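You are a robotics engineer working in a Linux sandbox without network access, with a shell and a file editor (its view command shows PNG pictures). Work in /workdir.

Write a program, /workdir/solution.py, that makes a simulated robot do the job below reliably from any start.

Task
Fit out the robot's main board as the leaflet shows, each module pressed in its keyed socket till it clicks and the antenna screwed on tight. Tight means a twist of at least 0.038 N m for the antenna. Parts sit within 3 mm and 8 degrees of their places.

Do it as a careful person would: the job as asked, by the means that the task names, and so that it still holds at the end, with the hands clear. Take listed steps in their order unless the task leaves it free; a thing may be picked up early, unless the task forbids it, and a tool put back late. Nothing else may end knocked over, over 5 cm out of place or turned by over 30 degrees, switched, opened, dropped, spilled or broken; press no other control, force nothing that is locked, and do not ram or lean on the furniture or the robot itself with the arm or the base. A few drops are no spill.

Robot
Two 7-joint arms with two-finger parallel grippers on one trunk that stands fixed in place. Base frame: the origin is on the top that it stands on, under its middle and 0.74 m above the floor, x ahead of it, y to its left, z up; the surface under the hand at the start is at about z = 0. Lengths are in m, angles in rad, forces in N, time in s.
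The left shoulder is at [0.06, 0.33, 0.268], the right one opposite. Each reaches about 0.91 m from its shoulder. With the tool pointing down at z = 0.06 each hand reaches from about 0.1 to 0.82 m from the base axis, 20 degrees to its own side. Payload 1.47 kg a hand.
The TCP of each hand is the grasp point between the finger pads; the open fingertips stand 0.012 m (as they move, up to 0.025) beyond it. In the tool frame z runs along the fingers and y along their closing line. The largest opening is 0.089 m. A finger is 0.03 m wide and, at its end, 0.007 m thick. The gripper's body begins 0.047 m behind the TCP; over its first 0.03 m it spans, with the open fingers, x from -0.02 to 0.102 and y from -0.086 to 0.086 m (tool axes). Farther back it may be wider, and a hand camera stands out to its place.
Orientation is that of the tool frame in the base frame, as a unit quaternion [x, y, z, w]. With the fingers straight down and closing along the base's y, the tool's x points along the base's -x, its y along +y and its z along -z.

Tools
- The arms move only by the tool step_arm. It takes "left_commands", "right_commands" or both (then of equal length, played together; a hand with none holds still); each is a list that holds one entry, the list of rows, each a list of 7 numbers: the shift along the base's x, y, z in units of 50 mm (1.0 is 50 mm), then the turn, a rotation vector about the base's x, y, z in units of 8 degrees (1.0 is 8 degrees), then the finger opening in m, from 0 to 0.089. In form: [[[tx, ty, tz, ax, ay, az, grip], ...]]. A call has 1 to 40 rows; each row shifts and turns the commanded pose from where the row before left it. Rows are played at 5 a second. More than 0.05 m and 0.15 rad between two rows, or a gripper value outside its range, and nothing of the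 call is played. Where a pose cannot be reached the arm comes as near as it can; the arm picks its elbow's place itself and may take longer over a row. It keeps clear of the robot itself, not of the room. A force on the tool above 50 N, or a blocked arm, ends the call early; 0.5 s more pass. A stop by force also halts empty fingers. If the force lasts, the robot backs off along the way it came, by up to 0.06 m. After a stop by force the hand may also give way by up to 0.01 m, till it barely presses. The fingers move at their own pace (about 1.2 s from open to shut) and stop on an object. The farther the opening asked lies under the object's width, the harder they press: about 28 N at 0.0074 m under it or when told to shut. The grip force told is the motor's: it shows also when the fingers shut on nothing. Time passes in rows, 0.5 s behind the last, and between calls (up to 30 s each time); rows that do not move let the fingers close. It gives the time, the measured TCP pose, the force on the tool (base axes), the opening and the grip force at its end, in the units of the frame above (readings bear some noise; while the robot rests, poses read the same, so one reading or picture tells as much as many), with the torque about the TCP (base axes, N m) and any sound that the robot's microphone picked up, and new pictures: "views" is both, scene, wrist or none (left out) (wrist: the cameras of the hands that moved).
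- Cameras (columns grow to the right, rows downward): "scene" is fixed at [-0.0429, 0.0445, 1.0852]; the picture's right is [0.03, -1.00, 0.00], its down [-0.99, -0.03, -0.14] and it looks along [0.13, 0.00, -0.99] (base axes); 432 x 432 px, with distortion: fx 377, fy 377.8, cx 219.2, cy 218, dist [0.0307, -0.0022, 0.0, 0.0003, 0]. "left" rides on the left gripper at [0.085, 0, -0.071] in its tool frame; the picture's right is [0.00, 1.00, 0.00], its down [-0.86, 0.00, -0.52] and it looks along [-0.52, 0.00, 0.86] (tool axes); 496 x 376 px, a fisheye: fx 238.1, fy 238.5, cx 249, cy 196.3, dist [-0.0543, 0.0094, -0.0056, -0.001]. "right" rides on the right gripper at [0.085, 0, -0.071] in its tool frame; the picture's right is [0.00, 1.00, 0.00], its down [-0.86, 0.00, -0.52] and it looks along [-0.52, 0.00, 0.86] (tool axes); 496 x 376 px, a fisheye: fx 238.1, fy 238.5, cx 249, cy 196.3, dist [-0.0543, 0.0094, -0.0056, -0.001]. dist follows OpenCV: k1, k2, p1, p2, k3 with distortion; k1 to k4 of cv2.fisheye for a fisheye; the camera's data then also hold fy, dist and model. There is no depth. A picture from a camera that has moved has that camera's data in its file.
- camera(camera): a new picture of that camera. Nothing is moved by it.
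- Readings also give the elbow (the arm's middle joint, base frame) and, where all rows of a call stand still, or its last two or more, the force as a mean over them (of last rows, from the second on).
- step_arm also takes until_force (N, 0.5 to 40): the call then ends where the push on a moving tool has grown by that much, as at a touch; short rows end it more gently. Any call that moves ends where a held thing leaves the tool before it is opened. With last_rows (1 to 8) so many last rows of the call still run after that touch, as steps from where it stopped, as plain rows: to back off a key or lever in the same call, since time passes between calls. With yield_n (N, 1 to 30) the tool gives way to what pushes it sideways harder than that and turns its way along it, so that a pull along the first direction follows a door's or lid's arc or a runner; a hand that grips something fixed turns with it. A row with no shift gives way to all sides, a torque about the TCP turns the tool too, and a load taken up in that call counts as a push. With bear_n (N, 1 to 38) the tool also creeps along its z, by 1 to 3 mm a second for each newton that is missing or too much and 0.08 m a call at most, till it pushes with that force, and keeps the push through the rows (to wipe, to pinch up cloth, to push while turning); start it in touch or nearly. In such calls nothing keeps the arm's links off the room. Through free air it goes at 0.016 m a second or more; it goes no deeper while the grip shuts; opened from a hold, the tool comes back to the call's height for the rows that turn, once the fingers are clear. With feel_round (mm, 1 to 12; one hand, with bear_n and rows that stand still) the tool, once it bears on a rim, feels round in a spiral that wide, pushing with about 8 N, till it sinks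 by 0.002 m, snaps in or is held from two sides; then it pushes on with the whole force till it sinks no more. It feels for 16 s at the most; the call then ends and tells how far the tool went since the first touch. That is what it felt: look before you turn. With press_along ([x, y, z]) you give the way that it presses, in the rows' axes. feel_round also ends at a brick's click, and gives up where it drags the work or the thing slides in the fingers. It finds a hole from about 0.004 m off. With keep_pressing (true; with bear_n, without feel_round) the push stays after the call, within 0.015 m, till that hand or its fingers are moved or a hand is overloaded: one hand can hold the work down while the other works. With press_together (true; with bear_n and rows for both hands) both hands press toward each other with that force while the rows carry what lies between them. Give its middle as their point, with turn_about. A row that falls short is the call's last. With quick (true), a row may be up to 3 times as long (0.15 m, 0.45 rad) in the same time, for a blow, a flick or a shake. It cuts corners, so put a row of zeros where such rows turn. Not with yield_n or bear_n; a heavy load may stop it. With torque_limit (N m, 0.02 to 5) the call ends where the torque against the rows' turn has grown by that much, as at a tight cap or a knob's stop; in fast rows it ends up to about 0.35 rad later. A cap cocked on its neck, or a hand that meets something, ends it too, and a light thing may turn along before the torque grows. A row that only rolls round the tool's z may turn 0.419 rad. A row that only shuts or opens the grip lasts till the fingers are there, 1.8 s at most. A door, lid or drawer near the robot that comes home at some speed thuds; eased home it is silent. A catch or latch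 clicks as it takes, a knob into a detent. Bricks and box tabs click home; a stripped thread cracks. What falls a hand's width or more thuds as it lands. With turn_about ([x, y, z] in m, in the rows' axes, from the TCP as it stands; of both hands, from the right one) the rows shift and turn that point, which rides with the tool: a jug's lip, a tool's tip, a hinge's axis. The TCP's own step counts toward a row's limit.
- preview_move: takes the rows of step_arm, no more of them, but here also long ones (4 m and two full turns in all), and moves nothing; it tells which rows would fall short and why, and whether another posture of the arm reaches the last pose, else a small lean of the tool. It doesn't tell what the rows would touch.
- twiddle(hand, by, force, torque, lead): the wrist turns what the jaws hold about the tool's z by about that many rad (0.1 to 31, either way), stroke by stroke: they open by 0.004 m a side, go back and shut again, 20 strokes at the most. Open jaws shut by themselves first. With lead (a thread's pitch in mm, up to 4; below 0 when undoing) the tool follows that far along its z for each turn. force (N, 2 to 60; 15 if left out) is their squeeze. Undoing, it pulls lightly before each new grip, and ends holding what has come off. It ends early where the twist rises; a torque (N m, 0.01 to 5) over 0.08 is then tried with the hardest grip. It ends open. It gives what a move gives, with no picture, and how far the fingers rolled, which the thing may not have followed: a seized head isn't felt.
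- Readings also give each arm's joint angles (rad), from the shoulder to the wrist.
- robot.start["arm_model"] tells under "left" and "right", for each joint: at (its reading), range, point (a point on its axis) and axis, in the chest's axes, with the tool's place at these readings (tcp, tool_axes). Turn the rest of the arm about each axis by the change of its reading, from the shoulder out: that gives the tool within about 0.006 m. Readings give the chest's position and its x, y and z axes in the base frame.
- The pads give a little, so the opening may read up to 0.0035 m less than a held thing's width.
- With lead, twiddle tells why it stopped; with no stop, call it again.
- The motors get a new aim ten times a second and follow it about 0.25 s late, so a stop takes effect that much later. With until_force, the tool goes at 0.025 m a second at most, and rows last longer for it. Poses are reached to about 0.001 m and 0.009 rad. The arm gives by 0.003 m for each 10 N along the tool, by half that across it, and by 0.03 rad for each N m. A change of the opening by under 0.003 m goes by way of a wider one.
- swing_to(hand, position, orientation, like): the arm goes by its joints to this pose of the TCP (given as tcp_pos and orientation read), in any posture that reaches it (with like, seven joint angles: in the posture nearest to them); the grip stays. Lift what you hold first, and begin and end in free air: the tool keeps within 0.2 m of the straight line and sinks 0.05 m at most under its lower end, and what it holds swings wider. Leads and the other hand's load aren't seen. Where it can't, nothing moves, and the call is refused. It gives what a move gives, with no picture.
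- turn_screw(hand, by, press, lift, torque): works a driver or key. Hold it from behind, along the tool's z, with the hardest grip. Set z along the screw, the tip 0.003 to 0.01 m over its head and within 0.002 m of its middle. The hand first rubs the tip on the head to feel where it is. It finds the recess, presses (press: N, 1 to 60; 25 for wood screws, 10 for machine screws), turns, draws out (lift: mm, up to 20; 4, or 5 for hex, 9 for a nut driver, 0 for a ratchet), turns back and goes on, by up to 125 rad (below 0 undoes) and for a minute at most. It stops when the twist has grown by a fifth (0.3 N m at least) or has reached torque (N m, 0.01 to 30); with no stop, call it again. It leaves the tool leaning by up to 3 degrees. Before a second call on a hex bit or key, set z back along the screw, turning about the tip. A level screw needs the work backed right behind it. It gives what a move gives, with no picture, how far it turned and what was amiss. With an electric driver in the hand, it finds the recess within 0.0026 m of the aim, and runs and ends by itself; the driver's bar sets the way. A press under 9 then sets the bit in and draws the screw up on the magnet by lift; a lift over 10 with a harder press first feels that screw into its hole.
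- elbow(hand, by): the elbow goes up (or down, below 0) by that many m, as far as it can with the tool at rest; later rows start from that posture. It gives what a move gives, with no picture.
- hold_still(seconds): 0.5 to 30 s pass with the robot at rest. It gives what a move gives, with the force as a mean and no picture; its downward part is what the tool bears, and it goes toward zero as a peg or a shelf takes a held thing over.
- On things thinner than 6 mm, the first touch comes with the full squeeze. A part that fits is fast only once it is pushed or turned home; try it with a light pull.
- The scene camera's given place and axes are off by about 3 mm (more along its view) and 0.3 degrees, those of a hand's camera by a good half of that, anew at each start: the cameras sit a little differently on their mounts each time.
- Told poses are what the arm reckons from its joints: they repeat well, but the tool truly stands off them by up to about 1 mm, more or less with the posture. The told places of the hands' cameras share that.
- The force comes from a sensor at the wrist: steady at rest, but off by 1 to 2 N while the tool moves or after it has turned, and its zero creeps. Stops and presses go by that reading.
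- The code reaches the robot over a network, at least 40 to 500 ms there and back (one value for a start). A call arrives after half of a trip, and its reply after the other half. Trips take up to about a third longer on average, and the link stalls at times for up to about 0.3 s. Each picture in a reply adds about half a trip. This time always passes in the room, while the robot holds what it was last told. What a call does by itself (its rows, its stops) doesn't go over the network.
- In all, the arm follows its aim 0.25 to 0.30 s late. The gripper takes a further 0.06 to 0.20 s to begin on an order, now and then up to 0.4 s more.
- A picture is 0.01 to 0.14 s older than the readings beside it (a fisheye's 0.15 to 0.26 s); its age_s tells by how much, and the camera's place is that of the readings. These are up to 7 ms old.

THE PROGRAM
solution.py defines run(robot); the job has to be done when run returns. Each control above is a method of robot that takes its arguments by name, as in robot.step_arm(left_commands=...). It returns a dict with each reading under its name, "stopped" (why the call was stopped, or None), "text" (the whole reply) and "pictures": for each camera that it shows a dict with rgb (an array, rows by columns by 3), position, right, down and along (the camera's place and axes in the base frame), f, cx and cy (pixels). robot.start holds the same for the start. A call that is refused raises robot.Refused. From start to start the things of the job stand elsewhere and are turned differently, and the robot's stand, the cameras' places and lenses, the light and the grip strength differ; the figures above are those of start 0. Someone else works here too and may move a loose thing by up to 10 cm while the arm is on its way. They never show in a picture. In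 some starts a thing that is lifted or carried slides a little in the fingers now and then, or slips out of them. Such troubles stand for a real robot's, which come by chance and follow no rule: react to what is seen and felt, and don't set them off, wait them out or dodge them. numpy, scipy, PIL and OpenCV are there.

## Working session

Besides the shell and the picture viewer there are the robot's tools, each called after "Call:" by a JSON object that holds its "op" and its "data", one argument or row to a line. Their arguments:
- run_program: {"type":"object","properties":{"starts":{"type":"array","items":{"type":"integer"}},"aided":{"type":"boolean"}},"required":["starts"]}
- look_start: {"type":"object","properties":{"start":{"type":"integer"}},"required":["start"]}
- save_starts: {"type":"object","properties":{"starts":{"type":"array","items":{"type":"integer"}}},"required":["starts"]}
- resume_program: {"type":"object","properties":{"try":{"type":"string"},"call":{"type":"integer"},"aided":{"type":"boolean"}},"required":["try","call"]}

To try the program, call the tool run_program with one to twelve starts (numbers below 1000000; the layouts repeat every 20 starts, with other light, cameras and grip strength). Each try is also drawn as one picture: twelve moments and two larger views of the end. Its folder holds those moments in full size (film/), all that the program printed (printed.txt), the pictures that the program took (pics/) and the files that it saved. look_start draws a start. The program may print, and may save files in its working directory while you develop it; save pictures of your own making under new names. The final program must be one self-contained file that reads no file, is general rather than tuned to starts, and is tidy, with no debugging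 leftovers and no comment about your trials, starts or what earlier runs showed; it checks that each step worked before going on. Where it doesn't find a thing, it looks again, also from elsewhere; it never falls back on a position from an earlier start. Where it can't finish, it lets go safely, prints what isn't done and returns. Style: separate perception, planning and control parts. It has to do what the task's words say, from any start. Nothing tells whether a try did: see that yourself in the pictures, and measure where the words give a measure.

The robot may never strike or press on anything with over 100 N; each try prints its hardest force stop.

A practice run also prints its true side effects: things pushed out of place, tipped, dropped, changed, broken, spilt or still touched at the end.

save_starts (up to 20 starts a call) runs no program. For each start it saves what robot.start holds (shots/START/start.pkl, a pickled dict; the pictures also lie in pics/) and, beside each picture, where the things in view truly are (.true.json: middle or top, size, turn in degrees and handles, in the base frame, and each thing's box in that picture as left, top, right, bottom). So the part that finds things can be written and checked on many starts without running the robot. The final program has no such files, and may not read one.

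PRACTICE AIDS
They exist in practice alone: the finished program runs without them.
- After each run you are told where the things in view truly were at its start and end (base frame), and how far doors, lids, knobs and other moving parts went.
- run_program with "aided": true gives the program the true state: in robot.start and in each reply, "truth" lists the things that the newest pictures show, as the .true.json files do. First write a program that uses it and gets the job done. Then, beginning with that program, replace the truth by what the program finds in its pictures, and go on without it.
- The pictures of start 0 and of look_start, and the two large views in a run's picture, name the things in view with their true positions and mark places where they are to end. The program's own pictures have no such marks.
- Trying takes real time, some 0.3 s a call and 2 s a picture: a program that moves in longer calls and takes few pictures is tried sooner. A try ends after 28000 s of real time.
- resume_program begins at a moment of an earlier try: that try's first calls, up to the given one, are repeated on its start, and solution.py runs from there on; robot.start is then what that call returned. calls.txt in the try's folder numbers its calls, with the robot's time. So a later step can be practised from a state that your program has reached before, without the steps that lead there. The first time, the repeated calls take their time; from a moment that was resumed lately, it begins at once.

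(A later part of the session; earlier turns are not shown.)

```bash
cd /workdir; sed -n 162,228p src/20_models.py; cat src/50_motion_planning.py
```

```text
    seats: bool = True

    @property
    def width(self):
        return (self.high[self.axis] - self.low[self.axis]) * MM

    @property
    def closing(self):
        return rotation(Z * self.turn)[:, self.axis]

    @property
    def round(self):
        """Whether the pads touch along a line only."""
        return np.subtract(self.high, self.low).min() <= 2 and self.high[2] - self.low[2] > 2

    def face(self):
        """Points on the squeezed faces, midway between them."""
        spans = [np.linspace(a, b, math.ceil((b - a) / 2) + 1) for a, b in zip(self.low, self.high)]
        spans[self.axis] = [np.mean(spans[self.axis])]
        return np.array(list(itertools.product(*spans))) @ rotation(Z * self.turn).T * MM


@dataclass(eq=False)
class Kind:
    """A kind of thing to fit. Its origin is the middle of its plug's underside, z is up.

    `marks` are the colours that give it away. It `stands` if it can be set down on its plug. Turned
    by one of its `twins` it still fits its socket; turned by one of its `lookalikes` it does not,
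    but looks much the same.
    """
    name: str
    shape: Shape
    blocks: list
    grips: list
    seats: list
    marks: tuple
    stands: bool = True
    twins: tuple = (Pose(),)
    lookalikes: tuple = (Pose.flat(0, 0, math.pi),)

    def body(self):
        return Body([(np.vstack([self.shape.skin(5 * MM)[0], self.hull]), 0.0)])

    def same_way(self, pose, other):
        """Whether two poses have it turned the same way, as far as its socket cares."""
        return any(pose.angle_to(other @ twin) < 25 * DEG for twin in self.twins)

    def hull(self):
        return self.shape.corners[ConvexHull(self.shape.corners).vertices]

    def centre_of_mass(self):
        points, normals, _, areas = self.shape.skin(2 * MM)
        volumes = ((points - self.shape.middle) * normals).sum(axis=1) * areas
        return self.shape.middle + 0.75 * volumes @ (points - self.shape.middle) / volumes.sum()

    def rests(self):
        """For each way it can lie still on a flat top, the direction in its frame that is down."""
        hull, downs = ConvexHull(self.hull), [-Z]
        for *normal, offset in hull.equations:
            normal = np.array(normal)
            foot = self.centre_of_mass - (normal @ self.centre_of_mass + offset) * normal
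            supported = (hull.equations[:, :3] @ foot + hull.equations[:, 3] < 1e-6).all()
# ======================================================================================
# Planning: postures, routes and camera places
# ======================================================================================

ROW_SHIFT, ROW_TURN = 0.045, 0.14
JOINT_MARGIN = np.array([0.15, 0.1, 0.15, 0.06, 0.2, 0.1, 0.2])
STRAIGHT_WRIST, STRAIGHT_ELBOW = 0.2, 0.75
TRAVEL_GAP = 0.02


class Kinematics:
    """One arm's joints, as robot.start describes them."""

    def __init__(self, model, chest):
        self.zero = np.array(model['at'])
        self.range = np.array(model['range'])
        self.points = chest(np.array(model['point']))
        self.axes = unit(np.array(model['axis']) @ chest.R.T)
        u, _, vt = np.linalg.svd(np.array(model['tool_axes']).T)
        self.tool = chest @ Pose(u @ vt, model['tcp'])
        self.foot = self.points[0] * (1, 1, 0)
        upper_arm = self.forward(np.array([0, 0.5, 0, 2, 0, 1, 0]))[1][2] - self.points[0]
        self.heading = math.atan2(upper_arm[1], upper_arm[0])
        self.outward = math.copysign(65 * DEG, self.foot[1])
        self.parking_place = self.foot + rotation(Z * self.outward) @ X * 0.42 + 0.33 * Z
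        self.parked_blocks = self.blocks(self.posture(Pose(tool_rotation(self.outward + math.pi), self.parking_place)))

    def forward(self, joints):
        """The tool's pose, and a point on each joint's axis with that axis."""
        R, shift, points, axes = np.eye(3), np.zeros(3), np.empty((7, 3)), np.empty((7, 3))
        for i, (point, axis, angle) in enumerate(zip(self.points, self.axes, joints - self.zero)):
            points[i], axes[i] = R @ point + shift, R @ axis
            R = R @ rotation(axis * angle)
            shift = points[i] - R @ point
        return Pose(R, shift) @ self.tool, points, axes

    def azimuth(self, point):
        return math.atan2(point[1] - self.foot[1], point[0] - self.foot[0])

    def radius(self, points):
        return np.linalg.norm((points - self.foot)[..., :2], axis=-1)

    def solve(self, joints, goal, free=slice(None), rounds=6):
        """The joints nearest to the given ones that reach the goal, or None."""
        joints = joints.copy()
        for _ in range(rounds):
            tool, points, axes = self.forward(joints)
            error = np.r_[goal.p - tool.p, rotation_vector(goal.R @ tool.R.T)]
            if np.abs(error).max() < 5e-4:
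                return joints
            jacobian = np.vstack([np.cross(axes, tool.p - points).T, axes.T])[:, free]
            step = jacobian.T @ np.linalg.solve(jacobian @ jacobian.T + 1e-5 * np.eye(6), error)
            joints[free] += step / max(1.0, np.abs(step).max() / 0.4)
        return None

    def ease(self, joints):
        """How far the joints keep from their limits and from straightness: under 0 is too near."""
        room = np.minimum(joints - self.range[:, 0], self.range[:, 1] - joints) / JOINT_MARGIN
        return min(room.min(), joints[5] / STRAIGHT_WRIST, 1 + (joints[3] - STRAIGHT_ELBOW) / 0.3) - 1

    def posture(self, tool):
        """The elbow-up joints for a tool pose, or None where the arm cannot take it with ease."""
        wrist = tool(-0.247 * Z)
        if not 0.17 < self.radius(wrist) < 0.78:
            return None
        joints = np.array([(self.azimuth(wrist) - self.heading) * self.axes[0, 2], 0.2, 0, 2.1, 0, 0.85, 0])
        guess, _, axes = self.forward(joints)
        joints[6] = wrap(yaw_and_lean(tool.R)[0] - yaw_and_lean(guess.R)[0]) * np.sign(axes[6, 2])
        joints = self.solve(joints, tool, free=[0, 1, 3, 4, 5, 6], rounds=14)
        if joints is None:
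            return None
        joints[6] = wrap(joints[6])
        return joints if self.ease(joints) > 0 else None

    def strain(self, tool, obstacles):
        """A cost for holding the tool there; infinite where the arm cannot, or its forearm is not clear."""
        joints = self.posture(tool)
        if joints is None or self.forearm(joints).clearance(obstacles) < 0.015:
            return math.inf
        return 0.4 * max(0.0, 2 - self.ease(joints))

    def follow(self, joints, poses):
        """The joints at each pose of a path, moved as little as can be, as the robot does."""
        trail, least = [], min(-0.6, self.ease(joints) - 0.1)
        for pose in poses:
            moved = self.solve(joints, pose)
            if moved is None or np.abs(moved - joints).max() > 0.7 or self.ease(moved) < least:
                return None
            joints = moved
            trail.append(joints)
        return trail

    def forearm(self, joints):
        points = self.forward(joints)[1]
        wrist, elbow = points[5], points[3]
        return Body([(wrist, 0.075), (np.linspace(wrist, elbow, 6), 0.06)])

    def blocks(self, joints):
        """The whole arm, as an obstacle to the other one."""
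        tool, points, _ = self.forward(joints)
        shoulder, elbow, wrist = points[0], points[3], points[5]
        return [Block.rod(shoulder - 0.07 * Z, shoulder + 0.07 * Z, 0.115), Block.rod(shoulder, elbow, 0.11),
                Block.rod(elbow, wrist, 0.1), Block.rod(tool(-0.32 * Z), tool(0.03 * Z), 0.115)]

    def parking_pose(self, tool):
        """Out to the arm's own side, with the wrist rolled about as it is now."""
        roll = wrap(yaw_and_lean(tool.R)[0] - self.azimuth(tool.p) - math.pi)
        return Pose(tool_rotation(np.clip(roll, -2, 2) + self.outward + math.pi), self.parking_place)

    def line(self, start, goal, joints=None, shift=ROW_SHIFT):
        """Poses along a straight move. The tool turns the way that keeps the last joint in range."""
        (yaw, lean), (goal_yaw, goal_lean) = yaw_and_lean(start.R), yaw_and_lean(goal.R)
        turn = wrap(goal_yaw - yaw)
        final = None if joints is None else self.posture(goal)
        if final is not None:
            sense = np.sign(self.forward(joints)[2][6, 2])
            wanted = (final[6] - joints[6]) * sense + self.azimuth(goal.p) - self.azimuth(start.p)
            turn += 2 * math.pi * round((wanted - turn) / (2 * math.pi))
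        count = math.ceil(max(1, norm(goal.p - start.p) / shift, (abs(turn) + norm(goal_lean - lean)) / ROW_TURN))
        return [Pose(tool_rotation(yaw + t * turn, lean + t * (goal_lean - lean)), start.p + t * (goal.p - start.p))
                for t in np.arange(1, count + 1) / count]


@dataclass
class Route:
    """Straight legs of tool poses, with the tool and the joints at their end."""
    legs: list
    tool: Pose
    joints: np.ndarray


def lifted(pose, height):
    return pose.shifted(Z * max(0.0, height - pose.p[2]))


def upright(pose):
    return Pose(tool_rotation(yaw_and_lean(pose.R)[0]), pose.p)


class Router:
    """Finds clear routes for a body from one tool pose to another. Near both ends it may pass closer to things."""

    def __init__(self, kinematics, joints, start, goal, body, obstacles):
        self.kinematics, self.body, self.obstacles = kinematics, body, obstacles
        self.start, self.goal, self.origin = start, goal, Route([], start, joints)
        self.ends = [(pose.p, body.clearance(obstacles, pose) - 1.5 * MM) for pose in (start, goal)]
        self.forearm_gap = min(0.005, kinematics.forearm(joints).clearance(obstacles) - 0.005)

    def clear(self, pose):
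        gaps = [gap + 0.12 * max(0.0, norm(pose.p - end) - 0.025) for end, gap in self.ends]
        return self.body.clears(self.obstacles, pose, min(TRAVEL_GAP, *gaps))

    def extended(self, route, stops):
        """The route carried on straight from stop to stop, or None where that is not clear."""
        for stop in stops:
            if norm(stop.p - route.tool.p) < 0.2 * MM and route.tool.angle_to(stop) < 0.1 * DEG:
                continue
            leg = self.kinematics.line(route.tool, stop, route.joints)
            between = (a.shifted((b.p - a.p) * t) for a, b in zip([route.tool] + leg, leg) for t in (0.25, 0.5, 0.75))
            trail = all(map(self.clear, itertools.chain(leg, between))) and self.kinematics.follow(route.joints, leg)
            if not trail or any(self.kinematics.forearm(joints).clearance(self.obstacles) < self.forearm_gap
                                for joints in trail):
                return None
            route = Route(route.legs + [leg], stop, trail[-1])
        return route

    def doorsteps(self, end):
        """Poses near an end of the route from which to go up: the end itself, and some with more room."""
        def room(pose):
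            return min(self.body.clearance(self.obstacles, pose.shifted(z * Z), 0.07) for z in (0, 0.1))

        ways = [-end.R[:, 2], *OUTLOOKS[(OUTLOOKS[:, 2] > 0.1) & (OUTLOOKS[:, 2] < 0.9)][::2]]
        steps = [end.shifted(0.08 * way) for way in ways
                 if all(self.clear(end.shifted(length * way)) for length in (0.08, 0.04, 0.02, 0.01))]
        return list(dict.fromkeys([end] + steps[:1] + sorted(steps, key=room)[-1:]))

    def arches(self, out, into):
        """Lists of stops that lead up, across and down again, the lowest first."""
        floor = max(out.p[2], into.p[2])
        for height in sorted({max(floor, height) for height in (0, 0.11, 0.15, 0.22, 0.33)}):
            yield [out, lifted(out, height), lifted(into, height), into]
        halfway = (self.kinematics.azimuth(out.p) + self.kinematics.azimuth(into.p)) / 2
        for height in (0.15, 0.25):
            first, last = lifted(out, height), lifted(into, height)
            inner = self.kinematics.foot + rotation(Z * halfway) @ X * 0.4 + Z * max(height, floor)
            yield [out, first, last, into]
            yield [out, first, upright(first), upright(last), last, into]
            yield [out, first, Pose(upright(first).R, inner), Pose(upright(last).R, inner), last, into]

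    def wanderings(self, exits, entries):
        """Grow a tree of short legs toward random poses, and try to reach the goal from each new branch."""
        random, kinematics = np.random.default_rng(0), self.kinematics
        tree = list(filter(None, (self.extended(self.origin, [pose]) for pose in exits)))
        low, high = sorted(kinematics.azimuth(pose.p) for pose in (self.start, self.goal))
        for _ in range(120):
            azimuth, radius, height, roll = random.uniform((low - 0.6, 0.25, 0.1, -2.5), (high + 0.6, 0.6, 0.4, 2.5))
            aim = Pose(tool_rotation(azimuth + math.pi + roll),
                       kinematics.foot + rotation(Z * azimuth) @ X * radius + Z * height)
            route = min(tree, key=lambda route: norm(route.tool.p - aim.p) + 0.1 * route.tool.angle_to(aim))
            route = self.extended(route, kinematics.line(route.tool, aim, route.joints)[:random.integers(2, 7)][-1:])
            if route:
                tree.append(route)
                into = entries[random.integers(len(entries))]
                yield self.extended(route, [lifted(into, random.uniform(0.05, 0.25)), into, self.goal])

    def attempts(self):
        yield self.extended(self.origin, [self.goal])
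        yield from (self.extended(self.origin, stops) for stops in self.arches(self.start, self.goal))
        exits, entries = self.doorsteps(self.start), self.doorsteps(self.goal)
        for out, into in list(itertools.product(exits, entries))[1:]:
            yield from (self.extended(self.origin, stops + [self.goal]) for stops in self.arches(out, into))
        yield from self.wanderings(exits, entries)

    def routes(self, then):
        """Yield the legs of routes from which the arm can go on through the poses `then`, the simplest first."""
        for route in filter(None, self.attempts()):
            if self.kinematics.follow(route.joints, then) is not None:
                yield route.legs


@functools.lru_cache(maxsize=None)
def camera_places():
    """Ways to face a target: the tool's yaw and rotation, the direction to the camera, a cost."""
    rays = unit([(right, down, 1) for right in (-0.7, -0.35, 0, 0.35, 0.7) for down in (-0.6, -0.4, -0.2)])
    places = []
    for yaw, pitch in itertools.product(np.arange(0, 360, 30) * DEG, np.array([0, -20, 20, -35]) * DEG):
        R = tool_rotation(yaw, rotation(Z * yaw) @ Y * pitch)
        places += [(yaw, R, -R @ CAMERA_MOUNT.R @ ray, abs(pitch) + abs(ray[0])) for ray in rays]
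    return [np.array(column) for column in zip(*[place for place in places if place[2][2] > math.cos(55 * DEG)])]


def plan_views(kinematics, tool, body, target, distance, cameras, obstacles, screens):
    """Yield (cost, tool pose) for seeing a target from another side than the cameras so far did."""
    yaws, rotations, sides, costs = (np.concatenate([column] * 3) for column in camera_places())
    farther = np.repeat([1, 1.3, 1.7], len(yaws) // 3)
    places = target + sides * (distance * farther)[:, None] - rotations @ CAMERA_MOUNT.p
    offsets = places - kinematics.foot
    rolls = wrap(yaws - np.arctan2(offsets[:, 1], offsets[:, 0]) + math.pi)
    turns = np.abs(rolls - wrap(yaw_and_lean(tool.R)[0] - kinematics.azimuth(tool.p) + math.pi))
    if len(cameras):
        novelty = np.arccos(np.minimum((sides @ unit(np.array(cameras) - target).T).max(axis=1), 1))
        costs = costs + 5 * np.maximum(0, 1 - novelty / (55 * DEG))
    else:
        costs = costs + 4 * np.maximum(0, 0.85 - sides[:, 2])
    wrists = kinematics.radius(places - 0.247 * rotations[:, :, 2])
    costs = costs + 3 * (farther - 1) + 0.5 * turns + np.linalg.norm(places - tool.p, axis=1)
    costs = costs + 12 * np.maximum(0, np.abs(wrists - 0.45) - 0.17)
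    possible = (obstacles.distances(places).min(axis=0) > 0.03) & (np.abs(rolls) < 2.85) & (np.abs(wrists - 0.47) < 0.27)
    for i in np.flatnonzero(possible)[np.argsort(costs[possible])]:
        pose = Pose(rotations[i], places[i])
        sight = target + np.arange(0.018, distance * farther[i], 0.004)[:, None] * sides[i]
        if (body.clears(obstacles, pose, TRAVEL_GAP) and screens.distances(sight).min() > 0.004
                and kinematics.strain(pose, obstacles) < 0.7):
            yield costs[i], pose
```

```bash
cd /workdir; cat src/55_grasp_planning.py
```

```text
# ======================================================================================
# Planning: how to take hold of a part, and where to bring it
# ======================================================================================

LEAST_GAP, PLANNED_GAP, AMPLE_GAP = 0.4 * MM, 1.2 * MM, 6 * MM
LEAST_BITE = 3.2 * MM
FINGER_PLAYS = (7 * MM, 4.5 * MM, 2.5 * MM)
STEEPEST, STEEPEST_SEATING = 61 * DEG, 36 * DEG
SHOULDER_BERTH, FINGER_BERTH = 0.045, 0.032


@dataclass(eq=False)
class Grasp:
    """The tool's pose in a part's frame, and the faces that it squeezes."""
    tool: Pose
    grip: Grip


@dataclass(eq=False)
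class Access:
    """Where the hand takes or leaves a part, how wide it opens there, and its straight way out."""
    tool: Pose
    opening: float
    way_out: np.ndarray

    @property
    def outside(self):
        return self.tool.shifted(self.way_out)


@dataclass(eq=False)
class Pick:
    arm: Kinematics
    grasp: Grasp
    access: Access
    moves: int


@dataclass(eq=False)
class Drop:
    """Where a held part is to go: into a seat, or else onto the mat."""
    pose: Pose
    access: Access
    seat: int | None = None


def cheapest_first(candidates, complete, slack=0.0):
    """Yield (cost, result) by rising cost. Candidates are (cost so far, item); `complete` gives the rest."""
    done = []
    for count, (bound, item) in enumerate(sorted(candidates, key=lambda candidate: candidate[0])):
        while done and done[0][0] <= bound + slack:
            yield heapq.heappop(done)[::2]
        extra, result = complete(item)
        if extra < math.inf:
            heapq.heappush(done, (bound + extra, count, result))
    yield from (entry[::2] for entry in sorted(done))


def cheapest(options):
    return next(options, (math.inf, None))


def gap_cost(gap):
    return 1.2 * MM / np.clip(gap, 0.1 * MM, AMPLE_GAP) - 0.2


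def tilt_of(tool):
    return angle_between(tool.R[:, 2], -Z)


def tool_turns(grip):
    """The tool's rotations in the part's frame that close along the grip's axis."""
    closing, a, b = np.roll(rotation(Z * grip.turn), -grip.axis, axis=1).T
    for angle, y in itertools.product(np.arange(0, 360, 5) * DEG, (closing, -closing)):
        z = math.cos(angle) * a + math.sin(angle) * b
        yield np.array([np.cross(y, z), y, z]).T


@functools.lru_cache(maxsize=None)
def stages(kind):
    """The ways to put a part down, in groups: those from which it takes one move to seat it, two, and so on."""
    def linked(downs, goals, grips):
        return [down for down in downs if any(
            angle_between(down, goal) < 105 * DEG and max(abs(down @ grip.closing), abs(goal @ grip.closing)) < 0.3
            for goal in goals for grip in grips)]

    left = [down for down in kind.rests[1:] if kind.rests_firmly(down)]
    groups = [[-Z] if kind.stands else linked(left, [-Z], [grip for grip in kind.grips if grip.seats])]
    while groups[-1]:
        left = [down for down in left if all(down is not other for other in groups[-1])]
        groups.append(linked(left, groups[-1], kind.grips))
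    return groups[:-1]


def holds(grip, R, poses, seating, shoulders):
    """(cost, place of the TCP) for a tool turned by R, with its fingertips above z = 0 in all poses."""
    x, y, z = (grip.face @ R).T
    tips, middles = (grid.ravel() for grid in np.meshgrid(z.min() + np.arange(4, 24, 1.25) * MM,
                                                          x.mean() + np.arange(-20, 21, 2) * MM))
    inward = np.minimum(PAD_HALF_WIDTH - np.abs(x - middles[:, None]), tips[:, None] - z)
    bite, touching = inward.max(axis=1), inward > 0
    share = touching / np.maximum(touching.sum(axis=1, keepdims=True), 1)
    centre = share @ grip.face
    span = np.sqrt(np.maximum(share @ (grip.face ** 2).sum(axis=1) - (centre ** 2).sum(axis=1), 0))
    fingertips = np.c_[middles, np.full(len(tips), y[0]), tips] @ R.T
    corners = rectangle(2 * PAD_HALF_WIDTH, grip.width + 14 * MM) @ R[:, :2].T
    gaps = np.array([pose(fingertips)[:, 2] + (corners @ pose.R[2]).min() for pose in poses])
    berth = np.min([shoulders.distances(poses[0](fingertips + corner)) for corner in corners], axis=(0, 1))
    costs = (8 * MM / np.clip(bite, MM, 14 * MM) + 3 * MM / np.clip(span, MM, 7 * MM) + gap_cost(gaps).sum(axis=0)
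             + np.abs(centre @ R[:, 0] - middles) / (40 * MM) + np.maximum(0, FINGER_BERTH - berth) / (3 * MM)
             + seating * np.linalg.norm(centre[:, :2], axis=1) / (5 * MM))
    usable = (bite > LEAST_BITE * (1 + seating / 2)) & (gaps.min(axis=0) > PLANNED_GAP)
    return zip(costs[usable], (fingertips - R[:, 2] * fingertip(grip.width))[usable])


def crowding(world, tool, opening):
    """A cost for a hand that comes so near to a shoulder that the robot may refuse to go there."""
    return (SHOULDER_BERTH - hand_body(opening).clearance(world.shoulders, tool, SHOULDER_BERTH)) / 0.02


def squeezed(grasp):
    """The grasp as it ends up once the pads have shut: the part is centred and lies flat on them."""
    grip, part = grasp.grip, grasp.tool.inverse
    centre, axis = part(grip.face.mean(axis=0)), part.R @ grip.closing
    return Grasp(part.turned(swing(axis, Y * np.sign(axis[1])), centre).shifted(-Y * centre[1]).inverse, grip)


class Planner:
    """Plans the handling of one part. A move is one pick and one drop; the last drop seats it."""

    def __init__(self, world, part, at_hand=None):
        self.world, self.part, self.kind, self.at_hand = world, part, part.kind, at_hand
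        self.obstacles = {arm: world.obstacles(arm, [part]) for arm in world.arms}
        self.own_blocks = Obstacles(part.kind.blocks)
        self.effort = 0

    def rests_for(self, moves):
        """How to put the part down if it is to be seated in that many moves, this one included."""
        groups = stages(self.kind)
        return groups[min(moves - 2, len(groups) - 1)] if moves else self.kind.rests

    def access(self, arm, pose, grasp, least=PLANNED_GAP):
        """The best way for the hand in to the part at a pose, and out with it: (cost, Access)."""
        kind, obstacles, tool, width = self.kind, self.obstacles[arm], pose @ grasp.tool, grasp.grip.width
        gap = hand_body(width).clearance(obstacles, tool, AMPLE_GAP, least)
        if gap < least:
            return math.inf, None
        tips = tool([(x, 0, fingertip(width)) for x in (-PAD_HALF_WIDTH, PAD_HALF_WIDTH)])
        rubbing = min(kind.body.clearance(obstacles, pose), MM) - 1.5 * MM

        def complete(choice):
            opening, way = choice
            length = max(0.02, (pose(kind.hull) @ way).max() - (tips @ way).min() + 0.008)
            open_gap = gap
            for shift in np.linspace(0, length, 4)[:, None] * way:
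                open_gap = hand_body(opening).clearance(obstacles, tool.shifted(shift), open_gap, least)
                if open_gap < least or not kind.body.clears(obstacles, pose.shifted(shift / 2), rubbing):
                    return math.inf, None
            access = Access(tool, opening, length * way)
            return gap_cost(open_gap) + crowding(self.world, access.outside, opening), access

        ways = [(0.0, unit(Z - tool.R[:, 1] * tool.R[2, 1]))] + [(0.2, -tool.R[:, 2])] * (tilt_of(tool) > 12 * DEG)
        return cheapest(cheapest_first([(cost + 2.5 * MM / play - 0.35, (width + 2 * play, way))
                                        for play in FINGER_PLAYS for cost, way in ways], complete))

    def picks(self, pose, moves, tries=6, wanted=None):
        """Yield picks of the part at a pose after which it can be seated in so many moves, best first."""
        goals = ([Pose(p=-Z * (PLUG_LENGTH if self.kind is not ANTENNA else MM))] if moves == 1
                 else [self.kind.resting(down, 0, 0, 0) for down in self.rests_for(moves)])
        candidates = []
        for grip in self.kind.grips:
            for R, goal in itertools.product(tool_turns(grip), goals if grip.seats or moves > 1 else []):
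                tilts = np.arccos(np.clip([-pose.R[2] @ R[:, 2], -goal.R[2] @ R[:, 2]], -1, 1))
                if tilts[0] < STEEPEST and tilts[1] < (STEEPEST_SEATING - 5 * DEG if moves == 1 else STEEPEST):
                    cost = 0.8 * (tilts ** 2).sum() + (moves == 1) * 5 * tilts[1] + 0.3 * (not grip.seats)
                    candidates += [(cost + 0.3 * (arm is not self.at_hand), (arm, grip, R, goal)) for arm in self.world.arms]
        options = cheapest_first(candidates, lambda choice: self.best_hold(pose, moves, *choice), slack=1.6)
        for pick in itertools.islice(filter(wanted, (pick for _, pick in options)), tries):
            if next(self.drops(pick.arm, pick.grasp, moves), None):
                yield pick

    def best_hold(self, pose, moves, arm, grip, R, goal):
        """With the tool turned by R in the part's frame: (cost, Pick)."""
        obstacles, middle = self.obstacles[arm], Pose(R, grip.face.mean(axis=0) - 0.025 * R[:, 2])
        strain = arm.strain(pose @ middle, obstacles) if self.effort < 40000 else math.inf
        seats = []
        if moves == 1 and strain < math.inf:
            strains = [(arm.strain(seat @ middle, obstacles), seat) for _, seat in self.seats()]
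            seats = [seat for cost, seat in sorted(strains, key=lambda pair: pair[0]) if cost < math.inf]
            strain += min(cost for cost, _ in strains)
        self.effort += 5
        if strain == math.inf:
            return math.inf, None
        hand, floor = hand_body(grip.width), Obstacles([TABLE_BLOCK.placed(goal.inverse)])

        def complete(place):
            self.effort += 1
            grasp = Grasp(Pose(R, place), grip)
            cost, access = self.access(arm, pose, grasp)
            if not (access and hand.clears(floor, grasp.tool, PLANNED_GAP) and hand.clears(self.own_blocks, grasp.tool, -MM)):
                return math.inf, None
            cost = max(0.0, cost - gap_cost(hand.clearance(Obstacles([TABLE_BLOCK]), access.tool)))
            if seats:
                self.effort += 2
                costs = (self.access(arm, seat, grasp)[0] for seat in seats)
                cost += next((cost for cost in costs if cost < math.inf), math.inf)
            return cost, Pick(arm, grasp, access, moves)

        places = holds(grip, R, (pose, goal), moves == 1, self.world.shoulders)
        cost, pick = cheapest(cheapest_first(places, complete, slack=0.25 + crowding(self.world, pose @ middle, grip.width)))
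        return cost + strain, pick

    def seats(self):
        """The fuse between two neighbours goes in first, while the hand can still lean over the socket beside it."""
        free = self.world.free_seats(self.kind)[:1 if self.kind is FUSE else None]
        return [(seat, self.world.seat_pose(self.kind, seat) @ twin) for seat in free for twin in self.kind.twins]

    def drop_at(self, arm, grasp, gap, pose, seat=None):
        """(cost, Drop) for bringing the held part to a pose."""
        self.effort += 5
        obstacles, tool = self.obstacles[arm], pose @ grasp.tool
        strain = arm.strain(tool, obstacles)
        cost, access = self.access(arm, pose, grasp, gap) if strain < math.inf else (math.inf, None)
        if not access:
            return math.inf, None
        return cost + max(strain, arm.strain(access.outside, obstacles)), Drop(pose, access, seat)

    def drops(self, arm, grasp, moves, gap=PLANNED_GAP, tries=6):
        """Yield drops of the held part after which it can be seated in time, best first. 0 moves: any drop."""
        if moves == 1:
            if grasp.grip.seats and tilt_of(grasp.tool) < STEEPEST_SEATING:
                options = cheapest_first([(0.0, choice) for choice in self.seats()],
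                                         lambda choice: self.drop_at(arm, grasp, gap, choice[1], choice[0]))
                yield from (drop for _, drop in options)
            return
        candidates, table = [], Obstacles([TABLE_BLOCK])
        for down in self.rests_for(moves):
            tool = self.kind.resting(down, 0, 0, 0) @ grasp.tool
            if tilt_of(tool) < STEEPEST + 5 * DEG and hand_body(grasp.grip.width).clears(table, tool, gap):
                wobble = 0.0 if moves or self.kind.rests_firmly(down) else 2.0
                candidates += [(cost + wobble + tilt_of(tool), (down, *spot[:2], yaw * DEG))
                               for cost, spot in self.spots(arm, moves == 2) for yaw in range(0, 360, 30)]
        options = cheapest_first(candidates, lambda choice: self.drop_at(arm, grasp, gap, self.kind.resting(*choice)), slack=0.5)
        for _, drop in itertools.islice(options, tries):
            if not moves or next(self.picks(drop.pose, moves - 1, tries=2), None):
                yield drop

    @functools.lru_cache(maxsize=8)
    def spots(self, arm, for_seating):
        """(cost, place) of roomy spots on the mat, within easy reach of this arm and of one that can seat the part."""
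        places, top = MAP[::5, ::5].reshape(-1, 3) + 0.005 * Z, self.world.table.prisms[0]
        inside = (top.offsets[:-2] - places @ top.normals[:-2].T).min(axis=1)
        room = np.minimum(Obstacles(self.world.blocks([self.part])[1:]).distances(places).min(axis=0), inside - 0.03)
        stretch = {other: np.maximum(0, np.abs(other.radius(places) - 0.45) - 0.1) / 0.12 for other in self.world.arms}
        seaters = [other for other in self.world.arms if not for_seating
                   or any(abs(other.radius(seat.p) - 0.46) < 0.25 for _, seat in self.seats())]
        worst = np.maximum(stretch[arm], np.min([stretch[other] for other in seaters or [arm]], axis=0))
        headroom = Obstacles(self.world.furniture()).distances(places + 0.08 * Z).min(axis=0)
        costs = (0.1 / np.clip(room, 0.001, 0.09) + 0.3 / np.clip(headroom, 0.001, 0.2) + 1.5 * worst ** 2
                 + np.linalg.norm(places - self.part.middle, axis=1))
        usable, chosen = (room > self.kind.shape.reach + 0.012) & (worst < 1.3), []
        while usable.any() and len(chosen) < 8:
            best = np.flatnonzero(usable)[np.argmin(costs[usable])]
            chosen.append((costs[best], places[best]))
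            usable &= np.linalg.norm(places - places[best], axis=1) > 0.06
        return chosen

    def plans(self, move_counts, admits):
        """Yield ways to begin, each unlike those before it, trying each count of moves in turn."""
        offered = []

        def wanted(pick):
            self.effort += 100
            return all(pick.arm is not other.arm or pick.access.tool.angle_to(other.access.tool) > 20 * DEG
                       for other in offered) and admits(pick.arm, pick.access)

        for moves in move_counts:
            self.effort = 0
            for pick in self.picks(self.part.pose, moves, 12 if moves == 1 else 5, wanted):
                offered.append(pick)
                yield pick


def plan_screwing(world, antenna, at_hand):
    """Yield (arm, grasp, access) for holding the antenna's nut from straight above, best first."""
    grip, options = ANTENNA.grips[0], []
    for arm, yaw in itertools.product(world.arms, np.arange(0, 360, 30) * DEG):
        obstacles = world.obstacles(arm, [antenna])
        tool = Pose(tool_rotation(yaw), antenna.pose.p + Z * (4 * MM + fingertip(grip.width)))
        grasp = Grasp(antenna.pose.inverse @ tool, grip)
        cost = arm.strain(tool, obstacles) + abs(wrap(yaw - arm.azimuth(tool.p) - math.pi)) + (arm is not at_hand)
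        if cost < math.inf and hand_body(grip.width + 0.01).clears(obstacles, tool, PLANNED_GAP):
            options.append((cost, arm, grasp, Access(tool, grip.width + 0.012, 0.06 * Z)))
    for _, *option in sorted(options, key=lambda option: option[0]):
        yield option
```

```bash
cd /workdir; cat src/70_arm.py src/75_rig.py src/78_scout.py
```

```text
# ======================================================================================
# Control: one arm
# ======================================================================================

class Setback(Exception):
    """A step did not work as planned; whoever asked for it may try another way."""


class GiveUp(Exception):
    """The job cannot be finished."""


@dataclass
class Hold:
    """A part in the fingers. A `doubtful` one is to be put down and looked at anew."""
    part: Part
    grasp: Grasp
    doubtful: bool = False


def rows_along(start, poses, opening):
    return [[*((b.p - a.p) / 0.05), *(rotation_vector(b.R @ a.R.T) / (8 * DEG)), opening]
            for a, b in zip([start] + poses, poses)]


class Arm:
    """One arm: its state as last read, and its plain moves."""

    def __init__(self, robot, name):
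        start = robot.start
        self.robot, self.name = robot, name
        self.kinematics = Kinematics(start['arm_model'][name],
                                     Pose(np.array(start['chest axes']).T, start['chest position']))
        self.opening = WIDEST_OPENING
        self.biases, self.mount_errors = [], []
        self.held = self.view = None
        self.clicks = 0
        self.read(start)

    def read(self, reply):
        """Take in a reply. The camera's place is steadier than the TCP reading, so it leads."""
        self.reply = reply
        self.clicks += 'snap' in reply['text']
        self.joints = np.array(reply[f'{self.name}_joint angles'])
        self.width = reply[f'{self.name}_gripper_width']
        self.tool = Pose.from_reading(reply[f'{self.name}_tcp_pos'], reply[f'{self.name}_orientation'])
        picture = reply.get('pictures', {}).get(self.name)
        if picture:
            if len(self.mount_errors) < 7 and self.width > WIDEST_OPENING - 2 * MM or not self.mount_errors:
                self.mount_errors.append(mount_error(View(picture, self.width)))
            self.view = View(picture, self.width, np.median(self.mount_errors, axis=0))
            self.biases.append(self.view.tool.p - self.tool.p)
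            self.tool = self.view.tool
        else:
            self.tool = self.tool.shifted(np.mean(self.biases, axis=0))
        if self.held:
            self.held.part.pose = self.tool @ self.held.grasp.tool.inverse
        return reply

    @property
    def body(self):
        """The hand with what it holds, in the tool frame."""
        if self.held:
            return hand_body(self.width) + self.held.part.kind.body.placed(self.held.grasp.tool.inverse)
        return hand_body(self.opening)

    @property
    def empty(self):
        """Whether the fingers have shut farther than the held part would let them."""
        return self.width < max(self.held.grasp.grip.width - 6 * MM, 2.5 * MM)

    @property
    def parked(self):
        return norm(self.tool.p - self.kinematics.parking_place) < 0.01

    @property
    def twist(self):
        """How far the joints have drifted from the plain, elbow-up posture."""
        posture = self.kinematics.posture(self.tool)
        return math.pi if posture is None else np.abs(self.joints - posture).max()

    def commands(self, rows):
        return {f'{self.name}_commands': [[[float(value) for value in row] for row in rows]]}

    def rest(self, count):
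        return [[0] * 6 + [self.opening]] * count

    def step(self, rows, look=False, **options):
        reply = self.read(self.robot.step_arm(**self.commands(rows), views='wrist' if look else 'none', **options))
        self.check_hold()
        return reply

    def check_hold(self):
        if self.held and self.empty:
            raise Setback(f'the {self.held.part.kind.name} has slipped out of the fingers')

    def set_opening(self, opening):
        self.opening = opening
        self.step(self.rest(2))

    def look(self):
        self.step(self.rest(1), look=True)
        return self.view

    def preview(self, poses):
        return self.robot.preview_move(**self.commands(rows_along(self.tool, poses, self.opening)))['text']

    def has_posture(self, tool):
        """Ask the robot whether it reaches a pose at all, clear of its own body."""
        return 'no clear posture' not in self.preview([tool])

    def can_follow(self, poses):
        """Ask the robot whether it reaches every pose of a path, clear of its own body."""
        stride = max(2, math.ceil(len(poses) / 39))
        try:
            return 'fall short' not in self.preview(poses[::-stride][::-1])
        except self.robot.Refused:
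            return False

    def follow(self, legs, look=False):
        """Move along straight legs, resting at each corner; with `look`, end with a picture."""
        rows, here = self.rest(not self.held and abs(self.opening - self.width) > 4 * MM), self.tool
        for leg in legs:
            rows += rows_along(here, leg, self.opening) + self.rest(1)
            here = leg[-1]
        rows += self.rest(look or not rows)
        for first in range(0, len(rows), 40):
            reply = self.step(rows[first:first + 40], look and first + 40 >= len(rows))
            if reply['stopped'] or 'out of reach' in reply['text']:
                raise Setback(f"the {self.name} arm was stopped on its way ({reply['stopped'] or 'out of reach'})")

    def slide(self, shift, look=False):
        """A short straight move at an easy pace."""
        self.follow([self.kinematics.line(self.tool, self.tool.shifted(shift), shift=0.012)], look)

    def creep(self, stages, force, look=False):
        """Go through (pose, step length) stages, but stop at a touch. Returns whether there was one."""
        poses = []
        for goal, shift in stages:
            poses += self.kinematics.line((poses or [self.tool])[-1], goal, shift=shift)
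        rows = rows_along(self.tool, poses, self.opening) + self.rest(2 * look)
        return any(self.step(rows[first:first + 40], look and first + 40 >= len(rows), until_force=force)['stopped']
                   for first in range(0, len(rows), 40))

    def feel(self, force, spiral):
        """Bear down and feel round for a hole; once in it, press with that force. Returns whether it found one."""
        found = bool(self.step(self.rest(3), bear_n=force, press_along=[0, 0, -1], feel_round=spiral)['stopped'])
        if not found:
            self.relax()
        return found

    def push(self, force):
        """Push straight down up to that force."""
        if not self.creep([(self.tool.shifted(-Z * (4 + 0.6 * force) * MM), MM)], force):
            self.relax()

    def relax(self):
        """Under a load the commanded pose lies beyond the true one; a stop by force brings it back."""
        self.creep([(self.tool.shifted(Z * 4 * MM), 0.5 * MM)], 2)

    def swing(self, goal, obstacles):
        """Go by the joints to the plain posture for a pose, if that way is clear. Returns whether it went."""
        posture, body = self.kinematics.posture(goal), self.body
        if posture is None or not all(
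                body.clears(obstacles, self.kinematics.forward(joints)[0], TRAVEL_GAP - 3 * MM)
                and self.kinematics.forearm(joints).clears(obstacles, Pose(), 0.0)
                for joints in np.linspace(self.joints, posture, 25)):
            return False
        try:
            self.read(self.robot.swing_to(hand=self.name, position=(goal.p - np.mean(self.biases, axis=0)).tolist(),
                                          orientation=goal.quaternion.tolist(), like=posture.tolist()))
        except self.robot.Refused:
            return False
        self.check_hold()
        return True
# ======================================================================================
# Control: moving about
# ======================================================================================

class Rig:
    """Both arms in the room. One works at a time, while the other waits aside."""

    def __init__(self, robot):
        self.arms = [Arm(robot, 'left'), Arm(robot, 'right')]
        self.world = World([arm.kinematics for arm in self.arms])

    def other(self, arm):
        return self.arms[arm is self.arms[0]]

    def arm_with(self, kinematics):
        return self.arms[self.world.arms.index(kinematics)]

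    @property
    def at_hand(self):
        """The arm that is out at work, if there is one."""
        return next((arm for arm in self.arms if not arm.parked), None)

    def obstacles(self, arm):
        """What an arm has to keep clear of, with the other one as it stands."""
        other = self.other(arm)
        held = [arm.held.part] if arm.held else []
        return Obstacles(self.world.blocks(held) + other.kinematics.blocks(other.joints))

    def route(self, arm, goal, then=()):
        """A clear route to the goal from which the arm can also go on through the poses `then`, or None."""
        router = Router(arm.kinematics, arm.joints, arm.tool, goal, arm.body, self.obstacles(arm))
        for legs in itertools.islice(router.routes(then), 5):
            poses = [pose for leg in legs for pose in leg] + list(then)
            if not poses or arm.can_follow(poses):
                return legs
        return None

    def untwist(self, arm):
        """The elbow drifts aside over many moves: bring it back up, where there is room for that."""
        for lift in (0.0, 0.07, 0.1):
            legs = self.route(arm, arm.tool.shifted(lift * Z))
            if legs:
                arm.follow(legs)
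            if any(arm.swing(goal, self.obstacles(arm)) for goal in (arm.tool, upright(arm.tool))):
                return
        parking = arm.kinematics.parking_pose(arm.tool)
        if not arm.swing(parking, self.obstacles(arm)):
            arm.read(arm.robot.elbow(hand=arm.name, by=0.3))

    def go(self, arm, goal, look=False, then=()):
        if arm.twist > 0.7 and norm(goal.p - arm.tool.p) > 0.03:
            self.untwist(arm)
        legs = self.route(arm, goal, then)
        if legs is None and arm.twist > 0.2:
            self.untwist(arm)
            legs = self.route(arm, goal, then)
        if legs is not None:
            arm.follow(legs, look)
        trace('go', arm.name, goal.p, 'legs', legs and [len(leg) for leg in legs], 'twist %.2f' % arm.twist) #DEV
        return legs is not None

    def park(self, arm):
        """Send an arm aside. Returns whether it is there."""
        if not arm.parked:
            goal = arm.kinematics.parking_pose(arm.tool)
            if not self.go(arm, goal):
                arm.swing(goal, self.obstacles(arm))
        if arm.parked and arm.twist > 0.4:
            arm.swing(arm.tool, self.obstacles(arm))
        return arm.parked

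    def travel(self, arm, goal, look=False, then=()):
        """Go to a tool pose by a clear route. Returns False if there is none."""
        self.park(self.other(arm))
        return self.go(arm, goal, look, then)

    def prepare(self, arm, opening):
        """Order the empty fingers to an opening, higher up if there is no room for it here."""
        if not hand_body(opening).clears(self.obstacles(arm), arm.tool, 4 * MM):
            self.travel(arm, arm.tool.shifted(0.06 * Z))
        arm.opening = opening

    def admits(self, kinematics, access):
        """Close to a shoulder the robot keeps a distance of its own, which depends on how far the fingers
        stand open: ask it whether the hand may go there."""
        arm = self.arm_with(kinematics)
        if not crowding(self.world, access.tool, WIDEST_OPENING):
            return True
        self.park(self.other(arm))
        if abs(arm.width - access.opening) > 2 * MM:
            self.prepare(arm, access.opening)
            arm.set_opening(access.opening)
        return all(map(arm.has_posture, (access.tool, access.outside)))

    def approach(self, arm, access):
        """Go to just outside of an access, and take a picture there. Returns False if there is no route."""
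        if not arm.held:
            self.prepare(arm, access.opening)
        return self.travel(arm, access.outside, look=True, then=arm.kinematics.line(access.outside, access.tool))

    def rise(self):
        """Lift both hands above the leaflet, wherever it stands."""
        for arm in self.arms:
            goal = arm.tool.shifted(Z * max(0.0, LEAFLET_HEIGHT + 0.05 - arm.tool.p[2]))
            arm.follow([arm.kinematics.line(arm.tool, goal)], look=True)

    def look_at(self, target, distance, earlier=(), part=None, arms=None):
        """Take a picture of a point, from another side than the earlier views. None if no arm can."""
        blocks = self.world.blocks([part]) if self.world.leaflet else self.world.robot_blocks()
        screens = Obstacles(itertools.compress(blocks, Obstacles(blocks).distances(target)[:, 0] > 0))
        options = []
        for arm in arms or self.arms:
            poses = plan_views(arm.kinematics, arm.tool, arm.body, target, distance,
                               [view.camera.p for view in earlier], self.world.obstacles(arm.kinematics), screens)
            options += [(cost + 1.5 * arm.parked, pose, arm) for cost, pose in itertools.islice(poses, 4)]
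        for _, pose, arm in sorted(options, key=lambda option: option[0]):
            if self.travel(arm, pose, look=True):
                return arm.view
        return None
# ======================================================================================
# Control: looking for things
# ======================================================================================

CLOSE, MIDDLING, WIDE, HIGH = 0.12, 0.18, 0.26, 0.42
GOOD_FIT, SURE_LEAD, MOST_CLUTTER = 2.2, 350, 0.2


class Scout:
    """Takes the pictures that the world is built from, and keeps it up to date."""

    def __init__(self, rig):
        self.rig, self.world = rig, rig.world
        self.trails = []

    def views_of_places(self, places, distance, earlier=()):
        views = [self.rig.look_at(np.asarray(place, float), distance, earlier) for place in places]
        return [view for view in views if view]

    def views_around(self, spot, distance, count):
        views = []
        for _ in range(count):
            views += self.views_of_places([spot], distance, views)
        return views

    def find_furniture(self):
        """Find the bench and the leaflet from high up."""
        world, (left, right) = self.world, self.rig.arms
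        self.rig.rise()
        views = [left.view, right.view]
        for x in (0.35, 0.5, 0.2):
            views += filter(None, [self.rig.look_at(np.array([x, y, 0]), HIGH, arms=[arm])
                                   for y, arm in ((-0.2, right), (0.0, right), (0.2, left))])
            world.bench = world.bench or find_bench(world, views)
            world.leaflet = world.leaflet or find_leaflet(world, views)
            if world.bench and world.leaflet:
                world.parts.append(Part(ANTENNA, world.bench @ Pose(p=ANTENNA_PIN)))
                return
        raise GiveUp('the main board and the leaflet were not found')

    def sweep(self, lengths, widths, distance):
        """Pictures along the bench, in its frame, beginning on the side of the arm that is out."""
        places = [self.world.bench(np.array([x, y, 0])) for i, x in enumerate(lengths) for y in widths[::(-1) ** i]]
        hand = (self.rig.at_hand or self.rig.arms[0]).tool.p
        return self.views_of_places(places[::1 if norm(places[0] - hand) < norm(places[-1] - hand) else -1], distance)

    def survey(self):
        """Look over the bench and all round it."""
        views = self.sweep((-0.34, -0.12, 0.12, 0.34), (-0.15, 0.15), WIDE)
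        self.world.table = find_table(self.world, views)
        self.take_in(views)
        self.world.bench = track_bench(self.world, views_of(self.world.bench.p, views, 4), self.world.bench.p, 0.12)

    def take_in(self, views):
        """Find missing parts in the views, and look closer at what else stands out in them."""
        leads = find_parts(self.world, views)
        if self.world.missing():
            leads = find_parts(self.world, views)
        for spot in leads[:5]:
            if self.world.missing() and Obstacles(self.world.part_blocks()).distances(spot).min() > 0.006:
                find_parts(self.world, self.views_around(spot, 0.15, 3))

    def search(self, thorough):
        """Look for missing parts: where they were last, then round the bench, then farther out."""
        while self.trails and self.world.missing():
            self.take_in(self.views_around(self.trails.pop(), MIDDLING + 0.03, 3))
        self.trails = []
        sweeps = [((-0.42, -0.22, 0.0, 0.22, 0.42), (-0.22, 0.0, 0.2), WIDE - 0.03),
                  ((-0.6, -0.45, -0.3, -0.15, 0.0, 0.15, 0.3, 0.45, 0.6), (-0.32, -0.12, 0.1, 0.3), MIDDLING)]
        for sweep in sweeps[:1 + thorough]:
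            if self.world.missing():
                views = self.sweep(*sweep)
                self.world.table = find_table(self.world, views)
                self.take_in(views)

    def lose(self, part, last_seen=None):
        self.world.parts.remove(part)
        self.trails.append((part.middle if last_seen is None else last_seen) * (1, 1, 0) + 0.015 * Z)

    def notice(self, view, but=None):
        """Mark the loose parts that a view shows to be gone from their places. Returns whether there are any."""
        for part in self.world.loose():
            if part is not but and part.false_alarms < 2 and norm(part.middle - view.camera.p) < 0.3:
                part.suspect |= shows_gone(self.world, part, view)
        return any(part.suspect for part in self.world.loose() if part is not but)

    def examine(self, part):
        """Look at a part from several sides till its pose is beyond doubt. If it is gone, it is given up as lost."""
        world, views, misses, before = self.world, [], 0, part.middle
        for _ in range(6):
            view = self.rig.look_at(part.middle, CLOSE, views, part)
            if view is None:
                break
            views.append(view)
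            if len(views) < 2:
                continue
            fit, part.lead = fit_part(world, part.kind, part.middle, views[-3:], [part], part.pose)
            gone = [shows_gone(world, Part(part.kind, fit.pose), view, [part]) for view in views[-3:]]
            trace('examine', part.kind.name, 'q %.1f lead %.0f' % (fit.quality, part.lead), gone, compare(part.kind, fit.pose)) #DEV
            snapshot('examine', world, part, views, fit) #DEV
            if fit.quality < GOOD_FIT or any(gone):
                misses, views = misses + 1, views[-1:]
                if misses == 2:
                    self.lose(part)
                    return False
                continue
            part.pose, part.views, part.doubt = fit.pose, views[-3:], 0.5 * MM
            if part.lead > SURE_LEAD or part.kind is ANTENNA:
                break
        if not self.stands_out(part):
            self.lose(part)
            world.hazards += part.blocks
            return False
        part.false_alarms += part.suspect and norm(part.middle - before) < 3 * MM
        part.suspect = False
        for view in views[-2:]:
            self.notice(view, part)
        return True

    def stands_out(self, part):
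        """Whether what was taken for a part is a thing of its own, and not a corner of something larger."""
        if clutter(self.world, part, part.views) > MOST_CLUTTER:
            find_parts(self.world, part.views)
        return clutter(self.world, part, part.views) <= MOST_CLUTTER

    def sharpen_neighbours(self, part):
        """The close views of a part also tell better where its neighbours are."""
        for other in self.world.loose():
            if other.doubt > MM and not other.suspect and norm(other.middle - part.middle) < 0.09:
                views = views_of(other.middle, part.views, 3, self.world.things([other]))
                if len(views) > 1:
                    fit, _ = fit_part(self.world, other.kind, other.middle, views, [other], other.pose)
                    if fit.quality > GOOD_FIT + 0.5:
                        other.pose, other.doubt = fit.pose, 0.8 * MM
```

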